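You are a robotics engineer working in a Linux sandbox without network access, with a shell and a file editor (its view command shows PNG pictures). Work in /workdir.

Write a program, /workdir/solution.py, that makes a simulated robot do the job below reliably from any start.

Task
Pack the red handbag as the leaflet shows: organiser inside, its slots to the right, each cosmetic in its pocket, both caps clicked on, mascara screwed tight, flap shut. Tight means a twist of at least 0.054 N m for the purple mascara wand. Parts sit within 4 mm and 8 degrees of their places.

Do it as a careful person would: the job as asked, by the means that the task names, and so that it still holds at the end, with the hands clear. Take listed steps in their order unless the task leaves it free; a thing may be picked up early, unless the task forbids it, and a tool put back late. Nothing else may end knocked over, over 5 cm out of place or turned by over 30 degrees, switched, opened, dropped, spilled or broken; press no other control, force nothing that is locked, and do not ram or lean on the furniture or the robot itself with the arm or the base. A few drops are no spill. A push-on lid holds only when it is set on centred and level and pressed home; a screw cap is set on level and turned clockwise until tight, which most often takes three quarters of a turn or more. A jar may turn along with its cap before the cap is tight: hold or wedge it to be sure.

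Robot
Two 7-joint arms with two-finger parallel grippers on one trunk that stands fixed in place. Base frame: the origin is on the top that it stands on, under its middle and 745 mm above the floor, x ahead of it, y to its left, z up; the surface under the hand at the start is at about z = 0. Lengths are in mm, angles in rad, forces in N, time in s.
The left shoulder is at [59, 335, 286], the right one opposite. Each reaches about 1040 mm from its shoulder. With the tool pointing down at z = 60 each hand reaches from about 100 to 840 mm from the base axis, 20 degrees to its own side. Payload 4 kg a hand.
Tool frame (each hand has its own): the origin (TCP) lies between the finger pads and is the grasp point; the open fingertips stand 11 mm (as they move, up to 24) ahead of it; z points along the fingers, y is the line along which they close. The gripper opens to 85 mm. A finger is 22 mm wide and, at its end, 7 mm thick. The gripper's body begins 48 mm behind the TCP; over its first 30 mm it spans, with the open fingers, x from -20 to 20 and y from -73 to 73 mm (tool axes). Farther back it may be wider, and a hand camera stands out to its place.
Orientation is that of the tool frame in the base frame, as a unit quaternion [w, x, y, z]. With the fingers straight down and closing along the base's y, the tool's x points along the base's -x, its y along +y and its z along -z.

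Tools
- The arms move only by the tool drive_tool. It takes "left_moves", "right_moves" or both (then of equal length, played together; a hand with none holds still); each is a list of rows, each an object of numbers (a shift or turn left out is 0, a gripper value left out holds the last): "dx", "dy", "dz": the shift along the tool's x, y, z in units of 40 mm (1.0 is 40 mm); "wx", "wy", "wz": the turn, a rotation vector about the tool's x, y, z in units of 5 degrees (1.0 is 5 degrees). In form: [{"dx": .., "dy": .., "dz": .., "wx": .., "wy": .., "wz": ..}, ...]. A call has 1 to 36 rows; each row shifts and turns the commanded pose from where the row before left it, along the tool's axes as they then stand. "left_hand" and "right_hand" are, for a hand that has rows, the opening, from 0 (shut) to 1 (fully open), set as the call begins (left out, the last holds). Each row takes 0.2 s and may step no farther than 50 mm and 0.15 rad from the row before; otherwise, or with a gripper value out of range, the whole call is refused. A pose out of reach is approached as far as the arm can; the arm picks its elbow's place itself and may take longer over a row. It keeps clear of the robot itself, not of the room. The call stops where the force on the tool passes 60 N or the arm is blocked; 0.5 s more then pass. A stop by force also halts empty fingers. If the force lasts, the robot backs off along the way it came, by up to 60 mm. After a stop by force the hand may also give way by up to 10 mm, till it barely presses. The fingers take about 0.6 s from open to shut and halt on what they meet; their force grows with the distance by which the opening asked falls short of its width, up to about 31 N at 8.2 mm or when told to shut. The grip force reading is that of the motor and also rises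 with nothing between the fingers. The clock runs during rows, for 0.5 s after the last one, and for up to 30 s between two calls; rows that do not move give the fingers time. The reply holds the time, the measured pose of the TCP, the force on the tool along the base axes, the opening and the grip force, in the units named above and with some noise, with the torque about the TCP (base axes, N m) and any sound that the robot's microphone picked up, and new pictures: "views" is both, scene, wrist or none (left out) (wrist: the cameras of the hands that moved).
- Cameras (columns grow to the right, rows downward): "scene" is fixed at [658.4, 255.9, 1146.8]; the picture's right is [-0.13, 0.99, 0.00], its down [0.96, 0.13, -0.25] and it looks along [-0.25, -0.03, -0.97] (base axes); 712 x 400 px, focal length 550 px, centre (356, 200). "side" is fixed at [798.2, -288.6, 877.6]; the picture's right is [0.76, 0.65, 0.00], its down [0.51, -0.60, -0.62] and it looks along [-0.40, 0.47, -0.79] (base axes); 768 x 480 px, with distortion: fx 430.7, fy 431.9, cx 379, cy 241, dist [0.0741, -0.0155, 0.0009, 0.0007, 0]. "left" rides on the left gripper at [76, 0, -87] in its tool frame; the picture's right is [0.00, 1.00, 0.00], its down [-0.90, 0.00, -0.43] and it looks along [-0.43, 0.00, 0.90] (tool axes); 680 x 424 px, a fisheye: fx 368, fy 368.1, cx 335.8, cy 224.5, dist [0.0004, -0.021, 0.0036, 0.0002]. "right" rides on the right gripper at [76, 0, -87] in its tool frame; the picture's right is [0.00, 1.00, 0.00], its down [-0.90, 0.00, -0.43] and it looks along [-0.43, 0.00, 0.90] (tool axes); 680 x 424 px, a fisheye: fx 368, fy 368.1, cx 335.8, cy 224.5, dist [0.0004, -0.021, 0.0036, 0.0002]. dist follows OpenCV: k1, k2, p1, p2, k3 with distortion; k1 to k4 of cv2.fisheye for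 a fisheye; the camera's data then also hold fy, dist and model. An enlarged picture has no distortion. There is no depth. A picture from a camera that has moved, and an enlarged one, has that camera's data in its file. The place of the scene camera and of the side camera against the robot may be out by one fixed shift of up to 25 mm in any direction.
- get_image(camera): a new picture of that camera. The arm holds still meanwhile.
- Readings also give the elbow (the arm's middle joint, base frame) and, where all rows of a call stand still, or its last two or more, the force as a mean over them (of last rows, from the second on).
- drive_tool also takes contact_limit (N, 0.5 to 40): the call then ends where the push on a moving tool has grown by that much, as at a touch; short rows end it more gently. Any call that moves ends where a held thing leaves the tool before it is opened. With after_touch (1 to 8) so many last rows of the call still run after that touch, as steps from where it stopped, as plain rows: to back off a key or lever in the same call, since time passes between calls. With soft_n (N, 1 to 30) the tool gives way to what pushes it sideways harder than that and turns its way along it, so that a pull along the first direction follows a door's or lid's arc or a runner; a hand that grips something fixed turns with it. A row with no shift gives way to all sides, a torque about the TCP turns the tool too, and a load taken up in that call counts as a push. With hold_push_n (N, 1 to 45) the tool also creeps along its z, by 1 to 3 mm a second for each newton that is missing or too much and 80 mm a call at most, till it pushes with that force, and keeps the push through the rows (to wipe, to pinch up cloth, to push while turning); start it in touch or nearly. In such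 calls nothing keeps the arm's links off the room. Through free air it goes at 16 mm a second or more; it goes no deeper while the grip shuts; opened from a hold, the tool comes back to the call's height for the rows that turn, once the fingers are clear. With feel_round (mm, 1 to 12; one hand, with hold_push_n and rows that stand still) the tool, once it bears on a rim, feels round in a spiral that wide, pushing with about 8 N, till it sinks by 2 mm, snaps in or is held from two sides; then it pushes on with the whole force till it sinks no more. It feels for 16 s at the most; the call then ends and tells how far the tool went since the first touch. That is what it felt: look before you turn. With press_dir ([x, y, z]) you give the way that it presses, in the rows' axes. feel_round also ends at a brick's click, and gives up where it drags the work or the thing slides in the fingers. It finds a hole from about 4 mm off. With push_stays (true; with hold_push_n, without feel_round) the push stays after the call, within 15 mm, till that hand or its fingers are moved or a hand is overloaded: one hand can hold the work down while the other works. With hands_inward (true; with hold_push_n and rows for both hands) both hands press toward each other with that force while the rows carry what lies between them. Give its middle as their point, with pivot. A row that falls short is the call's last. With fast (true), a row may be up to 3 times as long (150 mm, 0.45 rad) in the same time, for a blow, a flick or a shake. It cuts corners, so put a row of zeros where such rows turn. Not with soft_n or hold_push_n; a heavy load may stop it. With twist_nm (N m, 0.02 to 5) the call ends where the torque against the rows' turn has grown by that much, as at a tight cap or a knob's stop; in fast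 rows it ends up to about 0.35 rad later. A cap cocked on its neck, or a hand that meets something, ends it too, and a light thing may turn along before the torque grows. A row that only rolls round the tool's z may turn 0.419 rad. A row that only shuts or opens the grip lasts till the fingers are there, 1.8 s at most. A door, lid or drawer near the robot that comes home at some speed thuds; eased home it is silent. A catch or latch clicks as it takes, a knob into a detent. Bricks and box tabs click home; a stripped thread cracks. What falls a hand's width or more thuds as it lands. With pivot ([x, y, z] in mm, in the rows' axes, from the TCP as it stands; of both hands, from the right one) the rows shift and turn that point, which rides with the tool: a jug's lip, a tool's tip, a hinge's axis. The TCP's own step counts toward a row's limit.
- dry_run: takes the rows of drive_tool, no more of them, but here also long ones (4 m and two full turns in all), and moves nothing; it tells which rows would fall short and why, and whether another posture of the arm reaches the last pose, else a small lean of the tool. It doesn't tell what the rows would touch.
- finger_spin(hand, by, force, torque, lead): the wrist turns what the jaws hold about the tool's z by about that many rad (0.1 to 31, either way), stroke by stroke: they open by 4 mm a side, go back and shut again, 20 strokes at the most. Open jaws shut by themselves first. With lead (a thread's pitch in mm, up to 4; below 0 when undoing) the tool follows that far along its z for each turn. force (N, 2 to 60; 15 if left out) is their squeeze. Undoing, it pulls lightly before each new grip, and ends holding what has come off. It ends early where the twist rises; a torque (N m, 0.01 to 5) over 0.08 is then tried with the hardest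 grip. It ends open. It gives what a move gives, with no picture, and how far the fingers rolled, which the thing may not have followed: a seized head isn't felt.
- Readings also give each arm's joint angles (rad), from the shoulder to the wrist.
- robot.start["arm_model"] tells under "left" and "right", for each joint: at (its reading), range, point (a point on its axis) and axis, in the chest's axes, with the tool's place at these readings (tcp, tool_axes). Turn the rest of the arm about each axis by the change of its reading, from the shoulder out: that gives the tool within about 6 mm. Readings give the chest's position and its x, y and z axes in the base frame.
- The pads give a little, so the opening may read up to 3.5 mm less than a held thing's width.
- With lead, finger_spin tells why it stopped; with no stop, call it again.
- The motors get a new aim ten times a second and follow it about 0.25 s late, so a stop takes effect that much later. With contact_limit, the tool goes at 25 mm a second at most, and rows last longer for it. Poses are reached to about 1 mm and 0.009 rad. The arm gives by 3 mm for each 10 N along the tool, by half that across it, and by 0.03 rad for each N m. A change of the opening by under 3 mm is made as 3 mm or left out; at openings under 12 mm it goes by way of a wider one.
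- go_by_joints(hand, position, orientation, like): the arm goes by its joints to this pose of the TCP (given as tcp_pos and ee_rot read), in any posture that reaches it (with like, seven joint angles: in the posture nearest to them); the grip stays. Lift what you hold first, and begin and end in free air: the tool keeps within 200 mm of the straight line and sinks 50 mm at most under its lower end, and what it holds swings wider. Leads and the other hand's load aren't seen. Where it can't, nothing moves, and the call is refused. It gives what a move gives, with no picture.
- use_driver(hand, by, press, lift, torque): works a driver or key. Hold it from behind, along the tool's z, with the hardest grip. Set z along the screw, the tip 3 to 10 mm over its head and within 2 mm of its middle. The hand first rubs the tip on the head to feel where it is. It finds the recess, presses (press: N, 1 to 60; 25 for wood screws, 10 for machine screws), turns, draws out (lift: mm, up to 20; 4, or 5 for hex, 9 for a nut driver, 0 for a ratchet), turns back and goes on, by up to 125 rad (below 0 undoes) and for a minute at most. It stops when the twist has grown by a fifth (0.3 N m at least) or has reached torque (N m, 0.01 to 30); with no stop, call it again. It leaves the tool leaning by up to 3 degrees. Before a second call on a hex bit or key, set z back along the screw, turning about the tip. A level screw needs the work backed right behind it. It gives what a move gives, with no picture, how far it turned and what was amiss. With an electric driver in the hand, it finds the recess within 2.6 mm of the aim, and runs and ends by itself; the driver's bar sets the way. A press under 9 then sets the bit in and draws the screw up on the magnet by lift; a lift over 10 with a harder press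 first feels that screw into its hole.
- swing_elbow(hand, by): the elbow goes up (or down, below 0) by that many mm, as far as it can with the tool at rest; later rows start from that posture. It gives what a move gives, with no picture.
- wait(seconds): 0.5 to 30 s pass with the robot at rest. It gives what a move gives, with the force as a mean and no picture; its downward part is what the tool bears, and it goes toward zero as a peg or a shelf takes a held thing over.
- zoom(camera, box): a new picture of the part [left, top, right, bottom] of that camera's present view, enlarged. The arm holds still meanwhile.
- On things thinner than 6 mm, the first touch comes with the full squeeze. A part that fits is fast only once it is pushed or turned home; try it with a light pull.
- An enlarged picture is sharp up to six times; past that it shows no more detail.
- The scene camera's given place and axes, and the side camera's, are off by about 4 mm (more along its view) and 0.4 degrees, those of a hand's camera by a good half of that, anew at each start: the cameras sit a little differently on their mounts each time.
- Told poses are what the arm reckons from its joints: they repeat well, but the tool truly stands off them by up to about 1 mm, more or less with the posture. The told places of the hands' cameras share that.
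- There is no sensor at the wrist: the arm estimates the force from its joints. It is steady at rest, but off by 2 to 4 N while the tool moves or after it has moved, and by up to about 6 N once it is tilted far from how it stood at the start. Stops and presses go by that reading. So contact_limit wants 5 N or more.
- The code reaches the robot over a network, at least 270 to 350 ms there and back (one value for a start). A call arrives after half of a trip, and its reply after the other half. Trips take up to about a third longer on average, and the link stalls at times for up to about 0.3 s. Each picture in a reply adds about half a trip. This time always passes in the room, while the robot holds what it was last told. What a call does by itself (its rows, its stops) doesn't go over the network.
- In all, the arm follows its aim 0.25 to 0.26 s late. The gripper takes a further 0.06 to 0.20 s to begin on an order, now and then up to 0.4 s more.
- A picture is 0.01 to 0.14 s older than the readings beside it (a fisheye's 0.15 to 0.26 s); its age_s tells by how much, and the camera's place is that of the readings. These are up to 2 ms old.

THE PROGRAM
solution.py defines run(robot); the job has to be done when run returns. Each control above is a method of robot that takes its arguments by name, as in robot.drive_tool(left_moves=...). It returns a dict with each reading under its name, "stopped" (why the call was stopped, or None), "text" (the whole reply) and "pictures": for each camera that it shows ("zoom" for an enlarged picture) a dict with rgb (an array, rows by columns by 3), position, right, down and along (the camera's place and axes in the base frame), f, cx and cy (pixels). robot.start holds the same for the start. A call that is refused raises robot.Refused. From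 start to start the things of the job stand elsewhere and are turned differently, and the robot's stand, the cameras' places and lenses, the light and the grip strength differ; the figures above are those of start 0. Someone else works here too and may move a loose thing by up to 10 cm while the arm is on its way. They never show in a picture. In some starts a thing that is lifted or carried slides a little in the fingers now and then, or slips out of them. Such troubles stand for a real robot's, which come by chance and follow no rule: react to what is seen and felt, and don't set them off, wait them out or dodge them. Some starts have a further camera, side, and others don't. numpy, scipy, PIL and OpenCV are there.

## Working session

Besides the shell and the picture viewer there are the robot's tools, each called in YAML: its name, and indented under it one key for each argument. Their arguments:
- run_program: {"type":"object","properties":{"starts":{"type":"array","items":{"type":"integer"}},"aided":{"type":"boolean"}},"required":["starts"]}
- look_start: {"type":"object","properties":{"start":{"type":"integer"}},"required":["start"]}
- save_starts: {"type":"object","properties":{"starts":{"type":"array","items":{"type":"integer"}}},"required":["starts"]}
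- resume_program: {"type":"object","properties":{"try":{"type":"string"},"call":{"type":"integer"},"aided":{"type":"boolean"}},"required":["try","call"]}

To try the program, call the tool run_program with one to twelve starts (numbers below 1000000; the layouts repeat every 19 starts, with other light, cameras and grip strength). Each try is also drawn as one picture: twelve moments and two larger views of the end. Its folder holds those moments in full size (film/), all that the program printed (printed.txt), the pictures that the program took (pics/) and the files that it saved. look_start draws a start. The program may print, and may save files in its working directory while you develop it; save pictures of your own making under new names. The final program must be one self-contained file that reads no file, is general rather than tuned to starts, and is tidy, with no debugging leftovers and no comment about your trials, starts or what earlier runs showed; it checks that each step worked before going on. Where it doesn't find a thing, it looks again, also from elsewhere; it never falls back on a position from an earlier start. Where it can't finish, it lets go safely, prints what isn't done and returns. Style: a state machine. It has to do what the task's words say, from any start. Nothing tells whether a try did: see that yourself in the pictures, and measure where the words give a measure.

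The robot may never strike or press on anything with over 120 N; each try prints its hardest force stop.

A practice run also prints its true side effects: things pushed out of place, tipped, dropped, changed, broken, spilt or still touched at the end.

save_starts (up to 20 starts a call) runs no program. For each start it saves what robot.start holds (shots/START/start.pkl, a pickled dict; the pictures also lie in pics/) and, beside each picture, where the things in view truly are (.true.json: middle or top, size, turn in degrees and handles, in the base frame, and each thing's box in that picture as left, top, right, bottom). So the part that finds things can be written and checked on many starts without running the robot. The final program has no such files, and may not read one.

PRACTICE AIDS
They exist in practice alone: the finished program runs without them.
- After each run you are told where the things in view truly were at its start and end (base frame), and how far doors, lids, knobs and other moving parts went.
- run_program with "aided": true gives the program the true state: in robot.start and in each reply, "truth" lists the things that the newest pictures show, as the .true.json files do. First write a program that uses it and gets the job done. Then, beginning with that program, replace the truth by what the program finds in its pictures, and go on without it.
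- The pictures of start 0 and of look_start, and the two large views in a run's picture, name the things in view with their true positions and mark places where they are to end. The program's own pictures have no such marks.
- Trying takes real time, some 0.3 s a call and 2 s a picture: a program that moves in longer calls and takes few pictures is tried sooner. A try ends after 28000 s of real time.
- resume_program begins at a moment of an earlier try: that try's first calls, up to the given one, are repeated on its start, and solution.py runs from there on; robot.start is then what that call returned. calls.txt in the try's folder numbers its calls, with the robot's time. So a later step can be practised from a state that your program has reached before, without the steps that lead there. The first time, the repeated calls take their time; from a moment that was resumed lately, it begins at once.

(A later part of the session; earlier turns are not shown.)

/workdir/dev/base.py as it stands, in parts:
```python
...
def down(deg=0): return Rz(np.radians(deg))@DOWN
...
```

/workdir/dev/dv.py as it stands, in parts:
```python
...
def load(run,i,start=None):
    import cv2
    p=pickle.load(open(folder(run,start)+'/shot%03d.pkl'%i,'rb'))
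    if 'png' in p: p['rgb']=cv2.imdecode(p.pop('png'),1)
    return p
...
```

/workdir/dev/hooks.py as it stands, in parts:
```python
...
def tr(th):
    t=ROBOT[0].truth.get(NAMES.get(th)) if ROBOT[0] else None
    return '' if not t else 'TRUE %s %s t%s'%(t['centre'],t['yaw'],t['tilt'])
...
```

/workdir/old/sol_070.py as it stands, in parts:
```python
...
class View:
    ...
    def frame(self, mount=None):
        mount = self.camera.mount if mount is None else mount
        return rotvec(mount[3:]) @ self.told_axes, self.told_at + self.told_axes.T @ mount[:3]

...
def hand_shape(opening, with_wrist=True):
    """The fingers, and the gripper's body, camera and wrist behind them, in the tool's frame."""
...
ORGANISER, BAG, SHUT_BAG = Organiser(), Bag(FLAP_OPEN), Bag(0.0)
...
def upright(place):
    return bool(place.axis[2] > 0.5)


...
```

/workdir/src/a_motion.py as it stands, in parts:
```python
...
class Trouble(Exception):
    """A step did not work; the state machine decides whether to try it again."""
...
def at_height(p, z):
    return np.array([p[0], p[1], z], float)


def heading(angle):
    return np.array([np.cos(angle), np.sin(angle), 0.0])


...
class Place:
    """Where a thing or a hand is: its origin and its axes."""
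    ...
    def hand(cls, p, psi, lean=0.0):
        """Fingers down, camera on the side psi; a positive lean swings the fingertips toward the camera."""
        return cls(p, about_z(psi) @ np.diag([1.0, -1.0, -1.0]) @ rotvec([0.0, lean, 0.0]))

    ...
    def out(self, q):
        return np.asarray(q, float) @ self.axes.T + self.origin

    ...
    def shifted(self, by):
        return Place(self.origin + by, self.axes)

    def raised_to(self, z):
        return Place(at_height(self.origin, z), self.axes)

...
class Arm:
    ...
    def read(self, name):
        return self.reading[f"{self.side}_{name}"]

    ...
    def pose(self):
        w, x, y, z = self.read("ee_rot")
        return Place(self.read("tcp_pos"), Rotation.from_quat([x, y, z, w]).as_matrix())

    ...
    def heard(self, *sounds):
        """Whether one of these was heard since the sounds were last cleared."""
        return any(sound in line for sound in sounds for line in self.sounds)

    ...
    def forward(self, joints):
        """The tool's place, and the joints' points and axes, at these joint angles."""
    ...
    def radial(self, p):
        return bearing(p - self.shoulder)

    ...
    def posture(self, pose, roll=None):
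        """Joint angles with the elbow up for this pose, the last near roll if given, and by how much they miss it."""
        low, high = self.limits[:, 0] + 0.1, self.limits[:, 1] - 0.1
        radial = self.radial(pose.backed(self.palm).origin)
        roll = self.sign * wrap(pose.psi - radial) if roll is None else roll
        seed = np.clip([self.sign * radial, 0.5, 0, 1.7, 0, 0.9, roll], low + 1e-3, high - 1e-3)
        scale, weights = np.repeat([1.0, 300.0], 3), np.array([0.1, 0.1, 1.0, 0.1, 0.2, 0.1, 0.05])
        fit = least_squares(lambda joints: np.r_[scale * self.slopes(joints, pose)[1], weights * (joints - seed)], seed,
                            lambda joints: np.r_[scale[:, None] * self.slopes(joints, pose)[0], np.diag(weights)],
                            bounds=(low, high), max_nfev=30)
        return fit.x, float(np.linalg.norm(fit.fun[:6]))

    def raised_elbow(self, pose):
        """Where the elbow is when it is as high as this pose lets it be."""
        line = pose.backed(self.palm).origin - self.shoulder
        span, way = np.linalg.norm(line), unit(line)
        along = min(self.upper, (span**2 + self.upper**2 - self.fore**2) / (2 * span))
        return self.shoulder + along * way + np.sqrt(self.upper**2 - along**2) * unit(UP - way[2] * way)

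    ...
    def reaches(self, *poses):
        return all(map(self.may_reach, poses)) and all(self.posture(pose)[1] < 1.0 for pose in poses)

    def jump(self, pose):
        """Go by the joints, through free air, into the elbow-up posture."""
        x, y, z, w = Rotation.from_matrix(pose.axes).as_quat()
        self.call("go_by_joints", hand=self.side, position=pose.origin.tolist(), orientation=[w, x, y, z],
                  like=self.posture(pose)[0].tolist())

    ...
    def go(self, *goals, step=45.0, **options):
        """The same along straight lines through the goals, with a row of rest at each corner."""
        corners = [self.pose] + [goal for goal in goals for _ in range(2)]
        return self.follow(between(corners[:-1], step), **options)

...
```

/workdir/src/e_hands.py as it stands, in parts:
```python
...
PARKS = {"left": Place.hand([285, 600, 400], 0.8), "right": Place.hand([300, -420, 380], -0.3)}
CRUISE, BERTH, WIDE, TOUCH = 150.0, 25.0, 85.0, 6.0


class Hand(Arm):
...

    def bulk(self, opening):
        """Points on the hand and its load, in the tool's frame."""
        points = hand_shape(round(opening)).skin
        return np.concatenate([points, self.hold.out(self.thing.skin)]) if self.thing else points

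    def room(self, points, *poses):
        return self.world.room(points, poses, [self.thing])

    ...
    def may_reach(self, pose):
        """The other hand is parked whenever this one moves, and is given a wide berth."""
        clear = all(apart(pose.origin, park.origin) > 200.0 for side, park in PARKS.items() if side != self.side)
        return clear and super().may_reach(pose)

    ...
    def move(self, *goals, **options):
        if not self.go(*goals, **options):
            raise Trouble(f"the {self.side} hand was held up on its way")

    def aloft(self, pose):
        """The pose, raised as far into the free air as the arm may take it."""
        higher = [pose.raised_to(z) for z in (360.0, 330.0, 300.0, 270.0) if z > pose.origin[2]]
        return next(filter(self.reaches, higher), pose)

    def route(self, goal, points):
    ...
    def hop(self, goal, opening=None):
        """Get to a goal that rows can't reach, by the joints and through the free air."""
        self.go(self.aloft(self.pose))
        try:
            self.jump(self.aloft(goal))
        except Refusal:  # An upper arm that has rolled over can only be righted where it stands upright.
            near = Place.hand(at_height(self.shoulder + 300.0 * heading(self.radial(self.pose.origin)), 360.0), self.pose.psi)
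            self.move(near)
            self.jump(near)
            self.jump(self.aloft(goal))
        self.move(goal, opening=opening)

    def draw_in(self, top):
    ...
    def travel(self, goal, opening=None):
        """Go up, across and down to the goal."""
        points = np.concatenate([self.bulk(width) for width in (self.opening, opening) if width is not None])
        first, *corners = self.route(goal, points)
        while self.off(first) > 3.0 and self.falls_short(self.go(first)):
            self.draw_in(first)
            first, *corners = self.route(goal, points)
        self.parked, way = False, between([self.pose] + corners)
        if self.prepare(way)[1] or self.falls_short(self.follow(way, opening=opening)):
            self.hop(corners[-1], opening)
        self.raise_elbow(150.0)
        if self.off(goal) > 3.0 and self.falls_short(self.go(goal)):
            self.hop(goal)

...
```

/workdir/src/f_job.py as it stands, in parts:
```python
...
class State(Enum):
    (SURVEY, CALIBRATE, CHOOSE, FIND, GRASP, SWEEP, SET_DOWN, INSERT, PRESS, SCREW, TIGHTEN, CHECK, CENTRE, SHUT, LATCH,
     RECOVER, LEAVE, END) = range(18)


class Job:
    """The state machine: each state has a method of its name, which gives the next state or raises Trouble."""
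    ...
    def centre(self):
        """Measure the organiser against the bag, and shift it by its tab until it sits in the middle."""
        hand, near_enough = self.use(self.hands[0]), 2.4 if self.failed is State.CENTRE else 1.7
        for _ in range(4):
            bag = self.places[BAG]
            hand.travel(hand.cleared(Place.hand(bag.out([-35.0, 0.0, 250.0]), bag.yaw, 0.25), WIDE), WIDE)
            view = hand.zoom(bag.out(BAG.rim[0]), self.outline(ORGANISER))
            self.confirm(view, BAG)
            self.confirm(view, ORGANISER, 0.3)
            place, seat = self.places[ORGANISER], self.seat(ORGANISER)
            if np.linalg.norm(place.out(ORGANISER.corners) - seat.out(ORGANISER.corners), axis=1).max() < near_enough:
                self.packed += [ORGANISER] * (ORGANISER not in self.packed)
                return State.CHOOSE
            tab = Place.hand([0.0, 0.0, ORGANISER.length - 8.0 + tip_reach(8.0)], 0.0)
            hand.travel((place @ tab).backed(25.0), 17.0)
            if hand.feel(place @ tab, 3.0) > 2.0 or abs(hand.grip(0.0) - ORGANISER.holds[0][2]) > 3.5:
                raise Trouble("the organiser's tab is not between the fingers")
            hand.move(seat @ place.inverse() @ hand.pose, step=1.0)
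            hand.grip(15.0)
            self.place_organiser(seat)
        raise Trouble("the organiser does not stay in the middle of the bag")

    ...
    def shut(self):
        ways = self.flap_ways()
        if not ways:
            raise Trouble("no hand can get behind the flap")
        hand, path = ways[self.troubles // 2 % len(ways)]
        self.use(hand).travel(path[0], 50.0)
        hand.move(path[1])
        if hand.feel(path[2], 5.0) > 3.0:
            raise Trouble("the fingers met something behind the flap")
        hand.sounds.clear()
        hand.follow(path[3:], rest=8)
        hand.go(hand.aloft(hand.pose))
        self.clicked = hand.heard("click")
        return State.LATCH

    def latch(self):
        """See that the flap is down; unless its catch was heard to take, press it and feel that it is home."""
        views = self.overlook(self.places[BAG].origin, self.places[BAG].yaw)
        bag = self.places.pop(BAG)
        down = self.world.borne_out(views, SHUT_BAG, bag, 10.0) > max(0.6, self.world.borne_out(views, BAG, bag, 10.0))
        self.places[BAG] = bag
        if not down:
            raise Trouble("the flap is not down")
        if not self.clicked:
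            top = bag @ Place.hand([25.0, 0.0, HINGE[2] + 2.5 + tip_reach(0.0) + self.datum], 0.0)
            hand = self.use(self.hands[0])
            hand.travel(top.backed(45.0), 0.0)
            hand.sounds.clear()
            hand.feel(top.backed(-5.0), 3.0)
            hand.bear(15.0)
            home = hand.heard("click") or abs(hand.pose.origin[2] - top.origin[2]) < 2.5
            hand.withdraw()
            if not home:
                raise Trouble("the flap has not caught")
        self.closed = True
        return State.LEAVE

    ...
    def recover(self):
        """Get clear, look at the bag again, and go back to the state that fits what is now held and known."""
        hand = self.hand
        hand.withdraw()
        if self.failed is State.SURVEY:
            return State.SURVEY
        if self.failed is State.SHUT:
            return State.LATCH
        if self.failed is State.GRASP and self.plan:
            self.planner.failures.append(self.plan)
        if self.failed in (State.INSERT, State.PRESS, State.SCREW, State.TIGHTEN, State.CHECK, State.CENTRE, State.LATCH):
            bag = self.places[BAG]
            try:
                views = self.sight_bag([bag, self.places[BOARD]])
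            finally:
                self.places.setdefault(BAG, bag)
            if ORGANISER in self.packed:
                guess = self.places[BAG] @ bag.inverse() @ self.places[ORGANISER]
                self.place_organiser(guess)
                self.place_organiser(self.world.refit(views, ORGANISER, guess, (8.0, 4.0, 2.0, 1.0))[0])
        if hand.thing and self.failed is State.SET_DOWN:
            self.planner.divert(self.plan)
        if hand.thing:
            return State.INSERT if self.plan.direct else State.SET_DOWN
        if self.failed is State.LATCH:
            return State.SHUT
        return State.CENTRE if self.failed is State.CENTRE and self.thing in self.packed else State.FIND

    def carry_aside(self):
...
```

```bash
cd /workdir; python3 - <<'E'
def sub(f,old,new):
    s=open(f).read(); assert s.count(old)==1,(f,old,s.count(old)); open(f,'w').write(s.replace(old,new))
A,E_,F='src/a_motion.py','src/e_hands.py','src/f_job.py'
sub(A,'''        seed = np.clip([self.sign * radial, 0.5, 0, 1.7, 0, 0.9, roll], low + 1e-3, high - 1e-3)
''','''        upper = self.raised_elbow(pose) - self.shoulder
        lean = np.arctan2(upper @ heading(radial), upper[2])
        seed = np.clip([self.sign * radial, lean, 0, 1.7, 0, 0.9, roll], low + 1e-3, high - 1e-3)
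''')
sub(E_,'''CRUISE, BERTH, WIDE, TOUCH = 150.0, 25.0, 85.0, 6.0
''','''CRUISE, FREE_AIR, BERTH, WIDE, TOUCH = 150.0, 400.0, 25.0, 85.0, 6.0
''')
sub(E_,'''        """The pose, raised as far into the free air as the arm may take it."""
        higher = [pose.raised_to(z) for z in (360.0, 330.0, 300.0, 270.0) if z > pose.origin[2]]
        return next(filter(self.reaches, higher), pose)
''','''        """The pose, raised as far toward the free air as the arm may take it."""
        higher = [pose.raised_to(z) for z in np.arange(FREE_AIR, pose.origin[2], -30.0)]
        return next(filter(self.reaches, higher), pose)

    def ascent(self, pose, points):
        """The corners of a way into the free air that is clear for these points: up, then out or in as need be."""
        top, outward = self.aloft(pose), heading(self.radial(pose.origin))
        for by in (0.0, 50.0, -50.0, 100.0, -100.0, 150.0, -150.0, 220.0, -220.0, -300.0):
            high = top.raised_to(max(top.origin[2], FREE_AIR)).shifted(by * outward)
            if self.reaches(high) and self.world.room(points, [top, high], [self.thing, self.world.trunk]) > 5.0:
                return [top, high]
        raise Trouble(f"the {self.side} hand has no way up into the free air")
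''')
sub(E_,'''        self.go(self.aloft(self.pose))
        try:
            self.jump(self.aloft(goal))
        except Refusal:  # An upper arm that has rolled over can only be righted where it stands upright.
            near = Place.hand(at_height(self.shoulder + 300.0 * heading(self.radial(self.pose.origin)), 360.0), self.pose.psi)
            self.move(near)
            self.jump(near)
            self.jump(self.aloft(goal))
        self.move(goal, opening=opening)
''','''        up, down = (self.ascent(pose, self.bulk(self.opening, opening)) for pose in (self.pose, goal))
        self.go(*up)
        if self.pose.origin[2] < FREE_AIR - 60.0:
            raise Trouble(f"the {self.side} hand does not get up into the free air")
        try:
            self.jump(down[1])
        except Refusal:  # An upper arm that has rolled over can only be righted where it stands upright.
            near = Place.hand(at_height(self.shoulder + 310.0 * heading(self.radial(self.pose.origin)), FREE_AIR), self.pose.psi)
            self.move(near)
            self.jump(near)
            self.jump(down[1])
        self.move(down[0], goal, opening=opening)
''')
sub(E_,'''    def bulk(self, opening):
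        """Points on the hand and its load, in the tool's frame."""
        points = hand_shape(round(opening)).skin
        return np.concatenate([points, self.hold.out(self.thing.skin)]) if self.thing else points
''','''    def bulk(self, *openings):
        """Points on the hand at these openings and on its load, in the tool's frame."""
        points = [hand_shape(round(opening)).skin for opening in openings if opening is not None]
        return np.concatenate(points + [self.hold.out(self.thing.skin)] if self.thing else points)
''')
sub(E_,'''        points = np.concatenate([self.bulk(width) for width in (self.opening, opening) if width is not None])
''','''        points = self.bulk(self.opening, opening)
''')
sub(F,'''CHECK, CENTRE, SHUT, LATCH,
     RECOVER, LEAVE, END) = range(18)''','''CHECK, CENTRE, SHUT, BEHOLD,
     LATCH, RECOVER, LEAVE, END) = range(19)''')
sub(F,'''                self.packed += [ORGANISER] * (ORGANISER not in self.packed)
                return State.CHOOSE
''','''                self.packed += [ORGANISER] * (ORGANISER not in self.packed)
                return State.CHOOSE if self.thing else State.SHUT
''')
sub(F,'''        self.clicked = hand.heard("click")
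        return State.LATCH

    def latch(self):
        """See that the flap is down; unless its catch was heard to take, press it and feel that it is home."""
''','''        self.clicked = hand.heard("click")
        return State.BEHOLD

    def behold(self):
        """See that the flap is down."""
''')
sub(F,'''            raise Trouble("the flap is not down")
        if not self.clicked:
            top = bag @ Place.hand(''','''            raise Trouble("the flap is not down")
        return State.LATCH

    def latch(self):
        """Unless the catch was heard to take, press the flap and feel that it is home."""
        if not self.clicked:
            top = self.places[BAG] @ Place.hand(''')
sub(F,'''        if self.failed is State.SURVEY:
            return State.SURVEY
        if self.failed is State.SHUT:
            return State.LATCH
''','''        if self.failed in (State.SURVEY, State.LATCH):
            return self.failed
        if self.failed is State.SHUT:
            return State.BEHOLD
''')
sub(F,"State.CHECK, State.CENTRE, State.LATCH):","State.CHECK, State.CENTRE, State.BEHOLD):")
sub(F,'''        if self.failed is State.LATCH:
            return State.SHUT
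        return State.CENTRE if self.failed is State.CENTRE and self.thing in self.packed else State.FIND
''','''        return State.CENTRE if self.thing is None or self.failed is State.CENTRE and self.thing in self.packed else State.FIND
''')
E
sed -i 's/BEHOLD/REVIEW/g; s/def behold/def review/' src/f_job.py
grep -n "raised_elbow(self" -A6 src/a_motion.py; grep -n "\.bulk(" src/*.py dev/hooks.py | cut -c1-150
cat > /tmp/post.py <<'E'
exec(open('/workdir/dev/tr.py').read())
class R: start=pickle.load(open('/workdir/shots/7/start.pkl','rb'))
J=Job(R); rng=np.random.default_rng(0)
old={}; exec(open('/workdir/old/sol_070.py').read(),old); O=old['Job'](R)
import collections; c=collections.Counter(); t0=time.time()
for k in range(1500):
    i=k%2; h,o=J.hands[i],O.hands[i]
    p=Place.hand([rng.uniform(60,650),rng.uniform(-650,750),rng.uniform(20,420)],rng.uniform(-3.1,3.1),rng.choice([0,0,.3,.55,-.5,.9,1.2]))
    if not h.may_reach(p): continue
    (a,ma),(b,mb)=h.posture(p),o.posture(p)
    ea=np.linalg.norm(h.forward(a)[1][3]-h.raised_elbow(p)); eb=np.linalg.norm(h.forward(b)[1][3]-h.raised_elbow(p))
    c[('new ok' if ma<1 else 'new no','old ok' if mb<1 else 'old no','new side' if ea>120 and ma<1 else '','old side' if eb>120 and mb<1 else '')]+=1
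for k,v in c.most_common(): print(k,v)
E
python3 /tmp/post.py
```

```text
227:    def raised_elbow(self, pose):
228-        """Where the elbow is when it is as high as this pose lets it be."""
229-        line = pose.backed(self.palm).origin - self.shoulder
230-        span, way = np.linalg.norm(line), unit(line)
231-        along = min(self.upper, (span**2 + self.upper**2 - self.fore**2) / (2 * span))
232-        return self.shoulder + along * way + np.sqrt(self.upper**2 - along**2) * unit(UP - way[2] * way)
233-
--
271:        return float(np.linalg.norm(self.raised_elbow(self.pose) - self.read("elbow")))
272-
273-    def raise_elbow(self, slack=40.0):
274-        if self.sag() > slack:
275-            self.call("swing_elbow", hand=self.side, by=300.0)
276-
277-    def prepare(self, poses):
src/e_hands.py:53:        while self.room(self.bulk(opening), pose) < 12.0 and pose.origin[2] < 450:
src/e_hands.py:72:                    if self.room(self.bulk(WIDE), pose, pose.shifted(40 * UP)) > 20.0 and self.can_visit(pose):
src/e_hands.py:110:        up, down = (self.ascent(pose, self.bulk(self.opening, opening)) for pose in (self.pose, goal))
src/e_hands.py:127:        if self.world.room(self.bulk(self.opening), way, [self.thing, self.world.trunk]) < 1.0:
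src/e_hands.py:133:        points = self.bulk(self.opening, opening)
src/e_hands.py:157:        lowest = self.pose.out(self.bulk(self.opening))[:, 2].min()
src/e_hands.py:191:            self.feel(self.pose.shifted(-(self.pose.out(self.bulk(self.opening))[:, 2].min() + 4.0) * UP), 3.0)
dev/hooks.py:111:        pts=np.concatenate([self.bulk(o) for o in (self.opening,k.get('opening')) if o is not None])Traceback (most recent call last):
  File "/tmp/post.py", line 5, in <module>
    import collections; c=collections.Counter(); t0=time.time()
                                                    ^^^^
NameError: name 'time' is not defined. Did you forget to import 'time'?
```

```bash
cd /workdir; wc -l src/*.py; cat /tmp/post.py; cat src/a_motion.py
```

```text
   323 src/a_motion.py
   190 src/b_view.py
   209 src/c_models.py
   333 src/d_world.py
   434 src/e_hands.py
   611 src/f_job.py
  2100 total
exec(open('/workdir/dev/tr.py').read())
class R: start=pickle.load(open('/workdir/shots/7/start.pkl','rb'))
J=Job(R); rng=np.random.default_rng(0)
old={}; exec(open('/workdir/old/sol_070.py').read(),old); O=old['Job'](R)
import collections; c=collections.Counter(); t0=time.time()
for k in range(1500):
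    i=k%2; h,o=J.hands[i],O.hands[i]
    p=Place.hand([rng.uniform(60,650),rng.uniform(-650,750),rng.uniform(20,420)],rng.uniform(-3.1,3.1),rng.choice([0,0,.3,.55,-.5,.9,1.2]))
    if not h.may_reach(p): continue
    (a,ma),(b,mb)=h.posture(p),o.posture(p)
    ea=np.linalg.norm(h.forward(a)[1][3]-h.raised_elbow(p)); eb=np.linalg.norm(h.forward(b)[1][3]-h.raised_elbow(p))
    c[('new ok' if ma<1 else 'new no','old ok' if mb<1 else 'old no','new side' if ea>120 and ma<1 else '','old side' if eb>120 and mb<1 else '')]+=1
for k,v in c.most_common(): print(k,v)
"""Packs the handbag as its leaflet shows. Lengths are in mm, angles in rad, forces in N."""
from contextlib import suppress
from enum import Enum
from functools import cached_property, lru_cache
from itertools import product

import cv2
import numpy as np
from scipy.optimize import least_squares
from scipy.spatial.transform import Rotation

UP = np.array([0.0, 0.0, 1.0])
QUARTER = np.pi / 2


class Trouble(Exception):
    """A step did not work; the state machine decides whether to try it again."""


class Refusal(Trouble):
    """The robot refused a call, so nothing has moved."""


# ---------------------------------------------------------------- geometry

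def rotvec(v):
    return cv2.Rodrigues(np.asarray(v, float))[0]


def unrot(matrix):
    return Rotation.from_matrix(matrix).as_rotvec()


def about_z(angle):
    c, s = np.cos(angle), np.sin(angle)
    return np.array([[c, -s, 0.0], [s, c, 0.0], [0.0, 0.0, 1.0]])


def wrap(angle):
    return (angle + np.pi) % (2 * np.pi) - np.pi


def unit(v):
    v = np.asarray(v, float)
    return v / (np.linalg.norm(v, axis=-1, keepdims=True) + 1e-12)


def at_height(p, z):
    return np.array([p[0], p[1], z], float)


def heading(angle):
    return np.array([np.cos(angle), np.sin(angle), 0.0])


def bearing(v):
    return float(np.arctan2(v[1], v[0]))


def apart(p, q):
    return float(np.hypot(p[0] - q[0], p[1] - q[1]))


class Place:
    """Where a thing or a hand is: its origin and its axes."""

    def __init__(self, origin, axes=np.eye(3)):
        self.origin, self.axes = np.array(origin, float), np.array(axes, float)

    @classmethod
    def level(cls, p, yaw):
        return cls(p, about_z(yaw))

    @classmethod
    def hand(cls, p, psi, lean=0.0):
        """Fingers down, camera on the side psi; a positive lean swings the fingertips toward the camera."""
        return cls(p, about_z(psi) @ np.diag([1.0, -1.0, -1.0]) @ rotvec([0.0, lean, 0.0]))

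    @property
    def yaw(self):
        return bearing(self.axes[:, 0])

    @property
    def psi(self):
        return bearing([-self.axes[1, 1], self.axes[0, 1]])

    @property
    def axis(self):
        return self.axes[:, 2]

    def out(self, q):
        return np.asarray(q, float) @ self.axes.T + self.origin

    def within(self, p):
        return (np.asarray(p, float) - self.origin) @ self.axes

    def shifted(self, by):
        return Place(self.origin + by, self.axes)

    def raised_to(self, z):
        return Place(at_height(self.origin, z), self.axes)

    def backed(self, by):
        return Place(self.origin - by * self.axis, self.axes)

    def nudged(self, change):
        """Shifted, and turned about its origin, by amounts along its own axes."""
        return Place(self.out(change[:3]), self.axes @ rotvec(change[3:]))

    def __matmul__(self, inner):
        return Place(self.out(inner.origin), self.axes @ inner.axes)

    def inverse(self):
        return Place(self.within(np.zeros(3)), self.axes.T)


def between(corners, step=45.0):
    """Poses, a row apart, along the straight lines from the first of the corners through the others."""
    poses = []
    for start, goal in zip(corners, corners[1:]):
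        way = start.inverse() @ goal
        turn = unrot(way.axes)
        count = int(np.ceil(max(np.linalg.norm(way.origin) / step, np.linalg.norm(turn) / min(0.145, 0.012 * step + 0.02), 1)))
        poses += [start.nudged(np.r_[way.origin, turn] * (k + 1) / count) for k in range(count)]
    return poses


def tip_reach(opening):
    """How far the fingertips stand ahead of the TCP at this opening."""
    return float(np.interp(opening, [0, 20, 40, 60, 85], [24.2, 23.8, 22.0, 18.6, 11.0]))


# ---------------------------------------------------------------- arms

# The room behind the robot is not seen. So far behind its shoulder a joint may rest, may pass, and may ever come.
LEEWAY, LEEWAY_PASSING, LEEWAY_UTMOST = 110.0, 140.0, 170.0
# How the mast in the robot's middle leans back, and how far the arm has to stay from it.
MAST_LEAN, MAST_BERTH = 0.1, 95.0


class Arm:
    """One arm, moved to poses in the base frame."""

    def __init__(self, robot, side):
        self.robot, self.side = robot, side
        self.reading, self.sounds = robot.start, []
        model = robot.start["arm_model"][side]
        chest = np.array(robot.start["chest position"], float)
        self.zero = np.array(model["at"])
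        self.limits = np.array(model["range"])
        self.points = np.array(model["point"]) + chest
        self.axes = unit(model["axis"])
        self.tool = Place(np.array(model["tcp"]) + chest, np.array(model["tool_axes"]).T)
        self.shoulder, self.front = self.points[1], heading(0.0)
        self.upper, self.fore, self.palm = np.linalg.norm(np.diff([*self.points[1::2], self.tool.origin], axis=0), axis=1)
        self.sign = 1.0 if side == "right" else -1.0

    def read(self, name):
        return self.reading[f"{self.side}_{name}"]

    @property
    def pose(self):
        w, x, y, z = self.read("ee_rot")
        return Place(self.read("tcp_pos"), Rotation.from_quat([x, y, z, w]).as_matrix())

    @property
    def opening(self):
        return self.read("opening")

    @property
    def lift(self):
        """The upward force on the tool."""
        return self.read("contact_force")[2]

    def heard(self, *sounds):
        """Whether one of these was heard since the sounds were last cleared."""
        return any(sound in line for sound in sounds for line in self.sounds)

    def ask(self, name, **arguments):
        try:
            reply = getattr(self.robot, name)(**arguments)
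        except self.robot.Refused as refusal:
            raise Refusal(f"{name} was refused: {refusal}") from refusal
        self.sounds += [line for line in reply["text"].splitlines() if "heard" in line]
        return reply

    def call(self, name, **arguments):
        self.reading = self.ask(name, **arguments)

    def forward(self, joints):
        """The tool's place, and the joints' points and axes, at these joint angles."""
        turn, shift, points, axes = np.eye(3), np.zeros(3), [], []
        for point, axis, angle in zip(self.points, self.axes, joints - self.zero):
            points.append(turn @ point + shift)
            axes.append(turn @ axis)
            turn = turn @ rotvec(axis * angle)
            shift = points[-1] - turn @ point
        return Place(shift, turn) @ self.tool, np.array(points), np.array(axes)

    def slopes(self, joints, pose):
        """How the tool shifts and turns with each joint, and the shift and turn by which it misses the pose."""
        tool, points, axes = self.forward(joints)
        shifts = np.cross(axes, tool.origin - points)
        return np.r_[shifts.T, axes.T], np.r_[tool.origin - pose.origin, unrot(tool.axes @ pose.axes.T)]

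    def radial(self, p):
        return bearing(p - self.shoulder)

    def twist(self, pose):
        """The wrist's roll at this pose: zero with the camera facing away from the shoulder."""
        return wrap(pose.psi - self.radial(pose.origin))

    def posture(self, pose, roll=None):
        """Joint angles with the elbow up for this pose, the last near roll if given, and by how much they miss it."""
        low, high = self.limits[:, 0] + 0.1, self.limits[:, 1] - 0.1
        radial = self.radial(pose.backed(self.palm).origin)
        roll = self.sign * wrap(pose.psi - radial) if roll is None else roll
        upper = self.raised_elbow(pose) - self.shoulder
        lean = np.arctan2(upper @ heading(radial), upper[2])
        seed = np.clip([self.sign * radial, lean, 0, 1.7, 0, 0.9, roll], low + 1e-3, high - 1e-3)
        scale, weights = np.repeat([1.0, 300.0], 3), np.array([0.1, 0.1, 1.0, 0.1, 0.2, 0.1, 0.05])
        fit = least_squares(lambda joints: np.r_[scale * self.slopes(joints, pose)[1], weights * (joints - seed)], seed,
                            lambda joints: np.r_[scale[:, None] * self.slopes(joints, pose)[0], np.diag(weights)],
                            bounds=(low, high), max_nfev=30)
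        return fit.x, float(np.linalg.norm(fit.fun[:6]))

    def raised_elbow(self, pose):
        """Where the elbow is when it is as high as this pose lets it be."""
        line = pose.backed(self.palm).origin - self.shoulder
        span, way = np.linalg.norm(line), unit(line)
        along = min(self.upper, (span**2 + self.upper**2 - self.fore**2) / (2 * span))
        return self.shoulder + along * way + np.sqrt(self.upper**2 - along**2) * unit(UP - way[2] * way)

    def behind(self, *points):
        return float(((self.shoulder - np.array(points)) @ self.front).max())

    def may_reach(self, pose):
        wrist = pose.backed(self.palm).origin
        if abs(self.twist(pose)) > 2.7 or not 275 < np.linalg.norm(wrist - self.shoulder) < self.upper + self.fore - 4:
            return False
        elbow = self.raised_elbow(pose)
        x, y, z = np.linspace([self.shoulder, elbow, wrist], [elbow, wrist, pose.origin], 8).T
        return self.behind(elbow, wrist, pose.origin) < LEEWAY and np.hypot(x + MAST_LEAN * z, y).min() > MAST_BERTH

    def reaches(self, *poses):
        return all(map(self.may_reach, poses)) and all(self.posture(pose)[1] < 1.0 for pose in poses)

    def jump(self, pose):
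        """Go by the joints, through free air, into the elbow-up posture."""
        x, y, z, w = Rotation.from_matrix(pose.axes).as_quat()
        self.call("go_by_joints", hand=self.side, position=pose.origin.tolist(), orientation=[w, x, y, z],
                  like=self.posture(pose)[0].tolist())

    def foresee(self, poses):
        """On the way through the poses: whether the elbow swings too far back, and whether the arm is strained at all."""
        joints, back, cramped = np.array(self.read("joint angles")), -np.inf, False
        scale = np.repeat([0.001, 1.0], 3)
        for pose in poses:
            for _ in range(3):
                slopes, miss = self.slopes(joints, pose)
                slopes = scale[:, None] * slopes
                joints = joints - slopes.T @ np.linalg.solve(slopes @ slopes.T + 1e-4 * np.eye(6), scale * miss)
            elbow = self.forward(joints)[1][3]
            if self.behind(elbow) > self.behind(self.read("elbow")) + 5.0:
                back = max(back, self.behind(elbow))
            cramped |= elbow[2] < self.shoulder[2] or (np.abs(joints) > self.limits[:, 1] + 0.02)[3:].any()
        return back > LEEWAY_UTMOST, back > LEEWAY_PASSING or cramped

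    def sag(self):
        """How far the elbow is from where it is highest."""
        return float(np.linalg.norm(self.raised_elbow(self.pose) - self.read("elbow")))

    def raise_elbow(self, slack=40.0):
        if self.sag() > slack:
            self.call("swing_elbow", hand=self.side, by=300.0)

    def prepare(self, poses):
        """Raise the elbow if the way through the poses calls for it; gives what is then foreseen."""
        if not self.foresee(poses)[1]:
            return False, False
        self.raise_elbow()
        return self.foresee(poses)

    def swing(self, start, goal):
        """Poses between these two, through which the joints move evenly."""
        first, last = self.posture(start, self.read("joint angles")[6])[0], self.posture(goal)[0]
        count = int(np.ceil(np.abs(last - first).max() / 0.27))
        return [self.forward(joints)[0] for joints in np.linspace(first, last, count + 1)[1:-1]]

    def drive(self, rows, opening=None, **options):
        """Play rows of (shift, turn) in the tool's axes; tell whether none was stopped."""
        moves = [dict(zip(("dx", "dy", "dz", "wx", "wy", "wz"), (np.array(row) / ([40] * 3 + [np.radians(5)] * 3)).tolist()))
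                 for row in rows]
        if opening is not None:
            options[f"{self.side}_hand"] = float(np.clip(opening / 85.0, 0.0, 1.0))
        for first in range(0, len(moves), 36):
            self.call("drive_tool", **{f"{self.side}_moves": moves[first:first + 36]}, **options)
            if self.reading["stopped"]:
                return False
        return True

    def follow(self, poses, rest=1, **options):
        """Pass through these poses, a row each, and stand still for some more rows; tell whether the last was reached."""
        if self.prepare(poses)[0]:
            raise Trouble(f"the {self.side} elbow has no room")
        steps = [a.inverse() @ b for a, b in zip([self.pose] + poses, poses)]
        rows = [np.r_[step.origin, unrot(step.axes)] for step in steps] + [np.zeros(6)] * rest
        return self.drive(rows, **options) and self.off(poses[-1]) < 8.0

    def go(self, *goals, step=45.0, **options):
        """The same along straight lines through the goals, with a row of rest at each corner."""
        corners = [self.pose] + [goal for goal in goals for _ in range(2)]
        return self.follow(between(corners[:-1], step), **options)

    def off(self, goal):
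        """How far the hand is from the goal, counting 100 mm for each rad."""
        miss = goal.inverse() @ self.pose
        return float(np.linalg.norm(np.r_[miss.origin, 100 * unrot(miss.axes)]))

    def grip(self, opening):
        """Set the jaws and give the opening they came to."""
        self.drive([np.zeros(6)], opening)
        return self.opening
```

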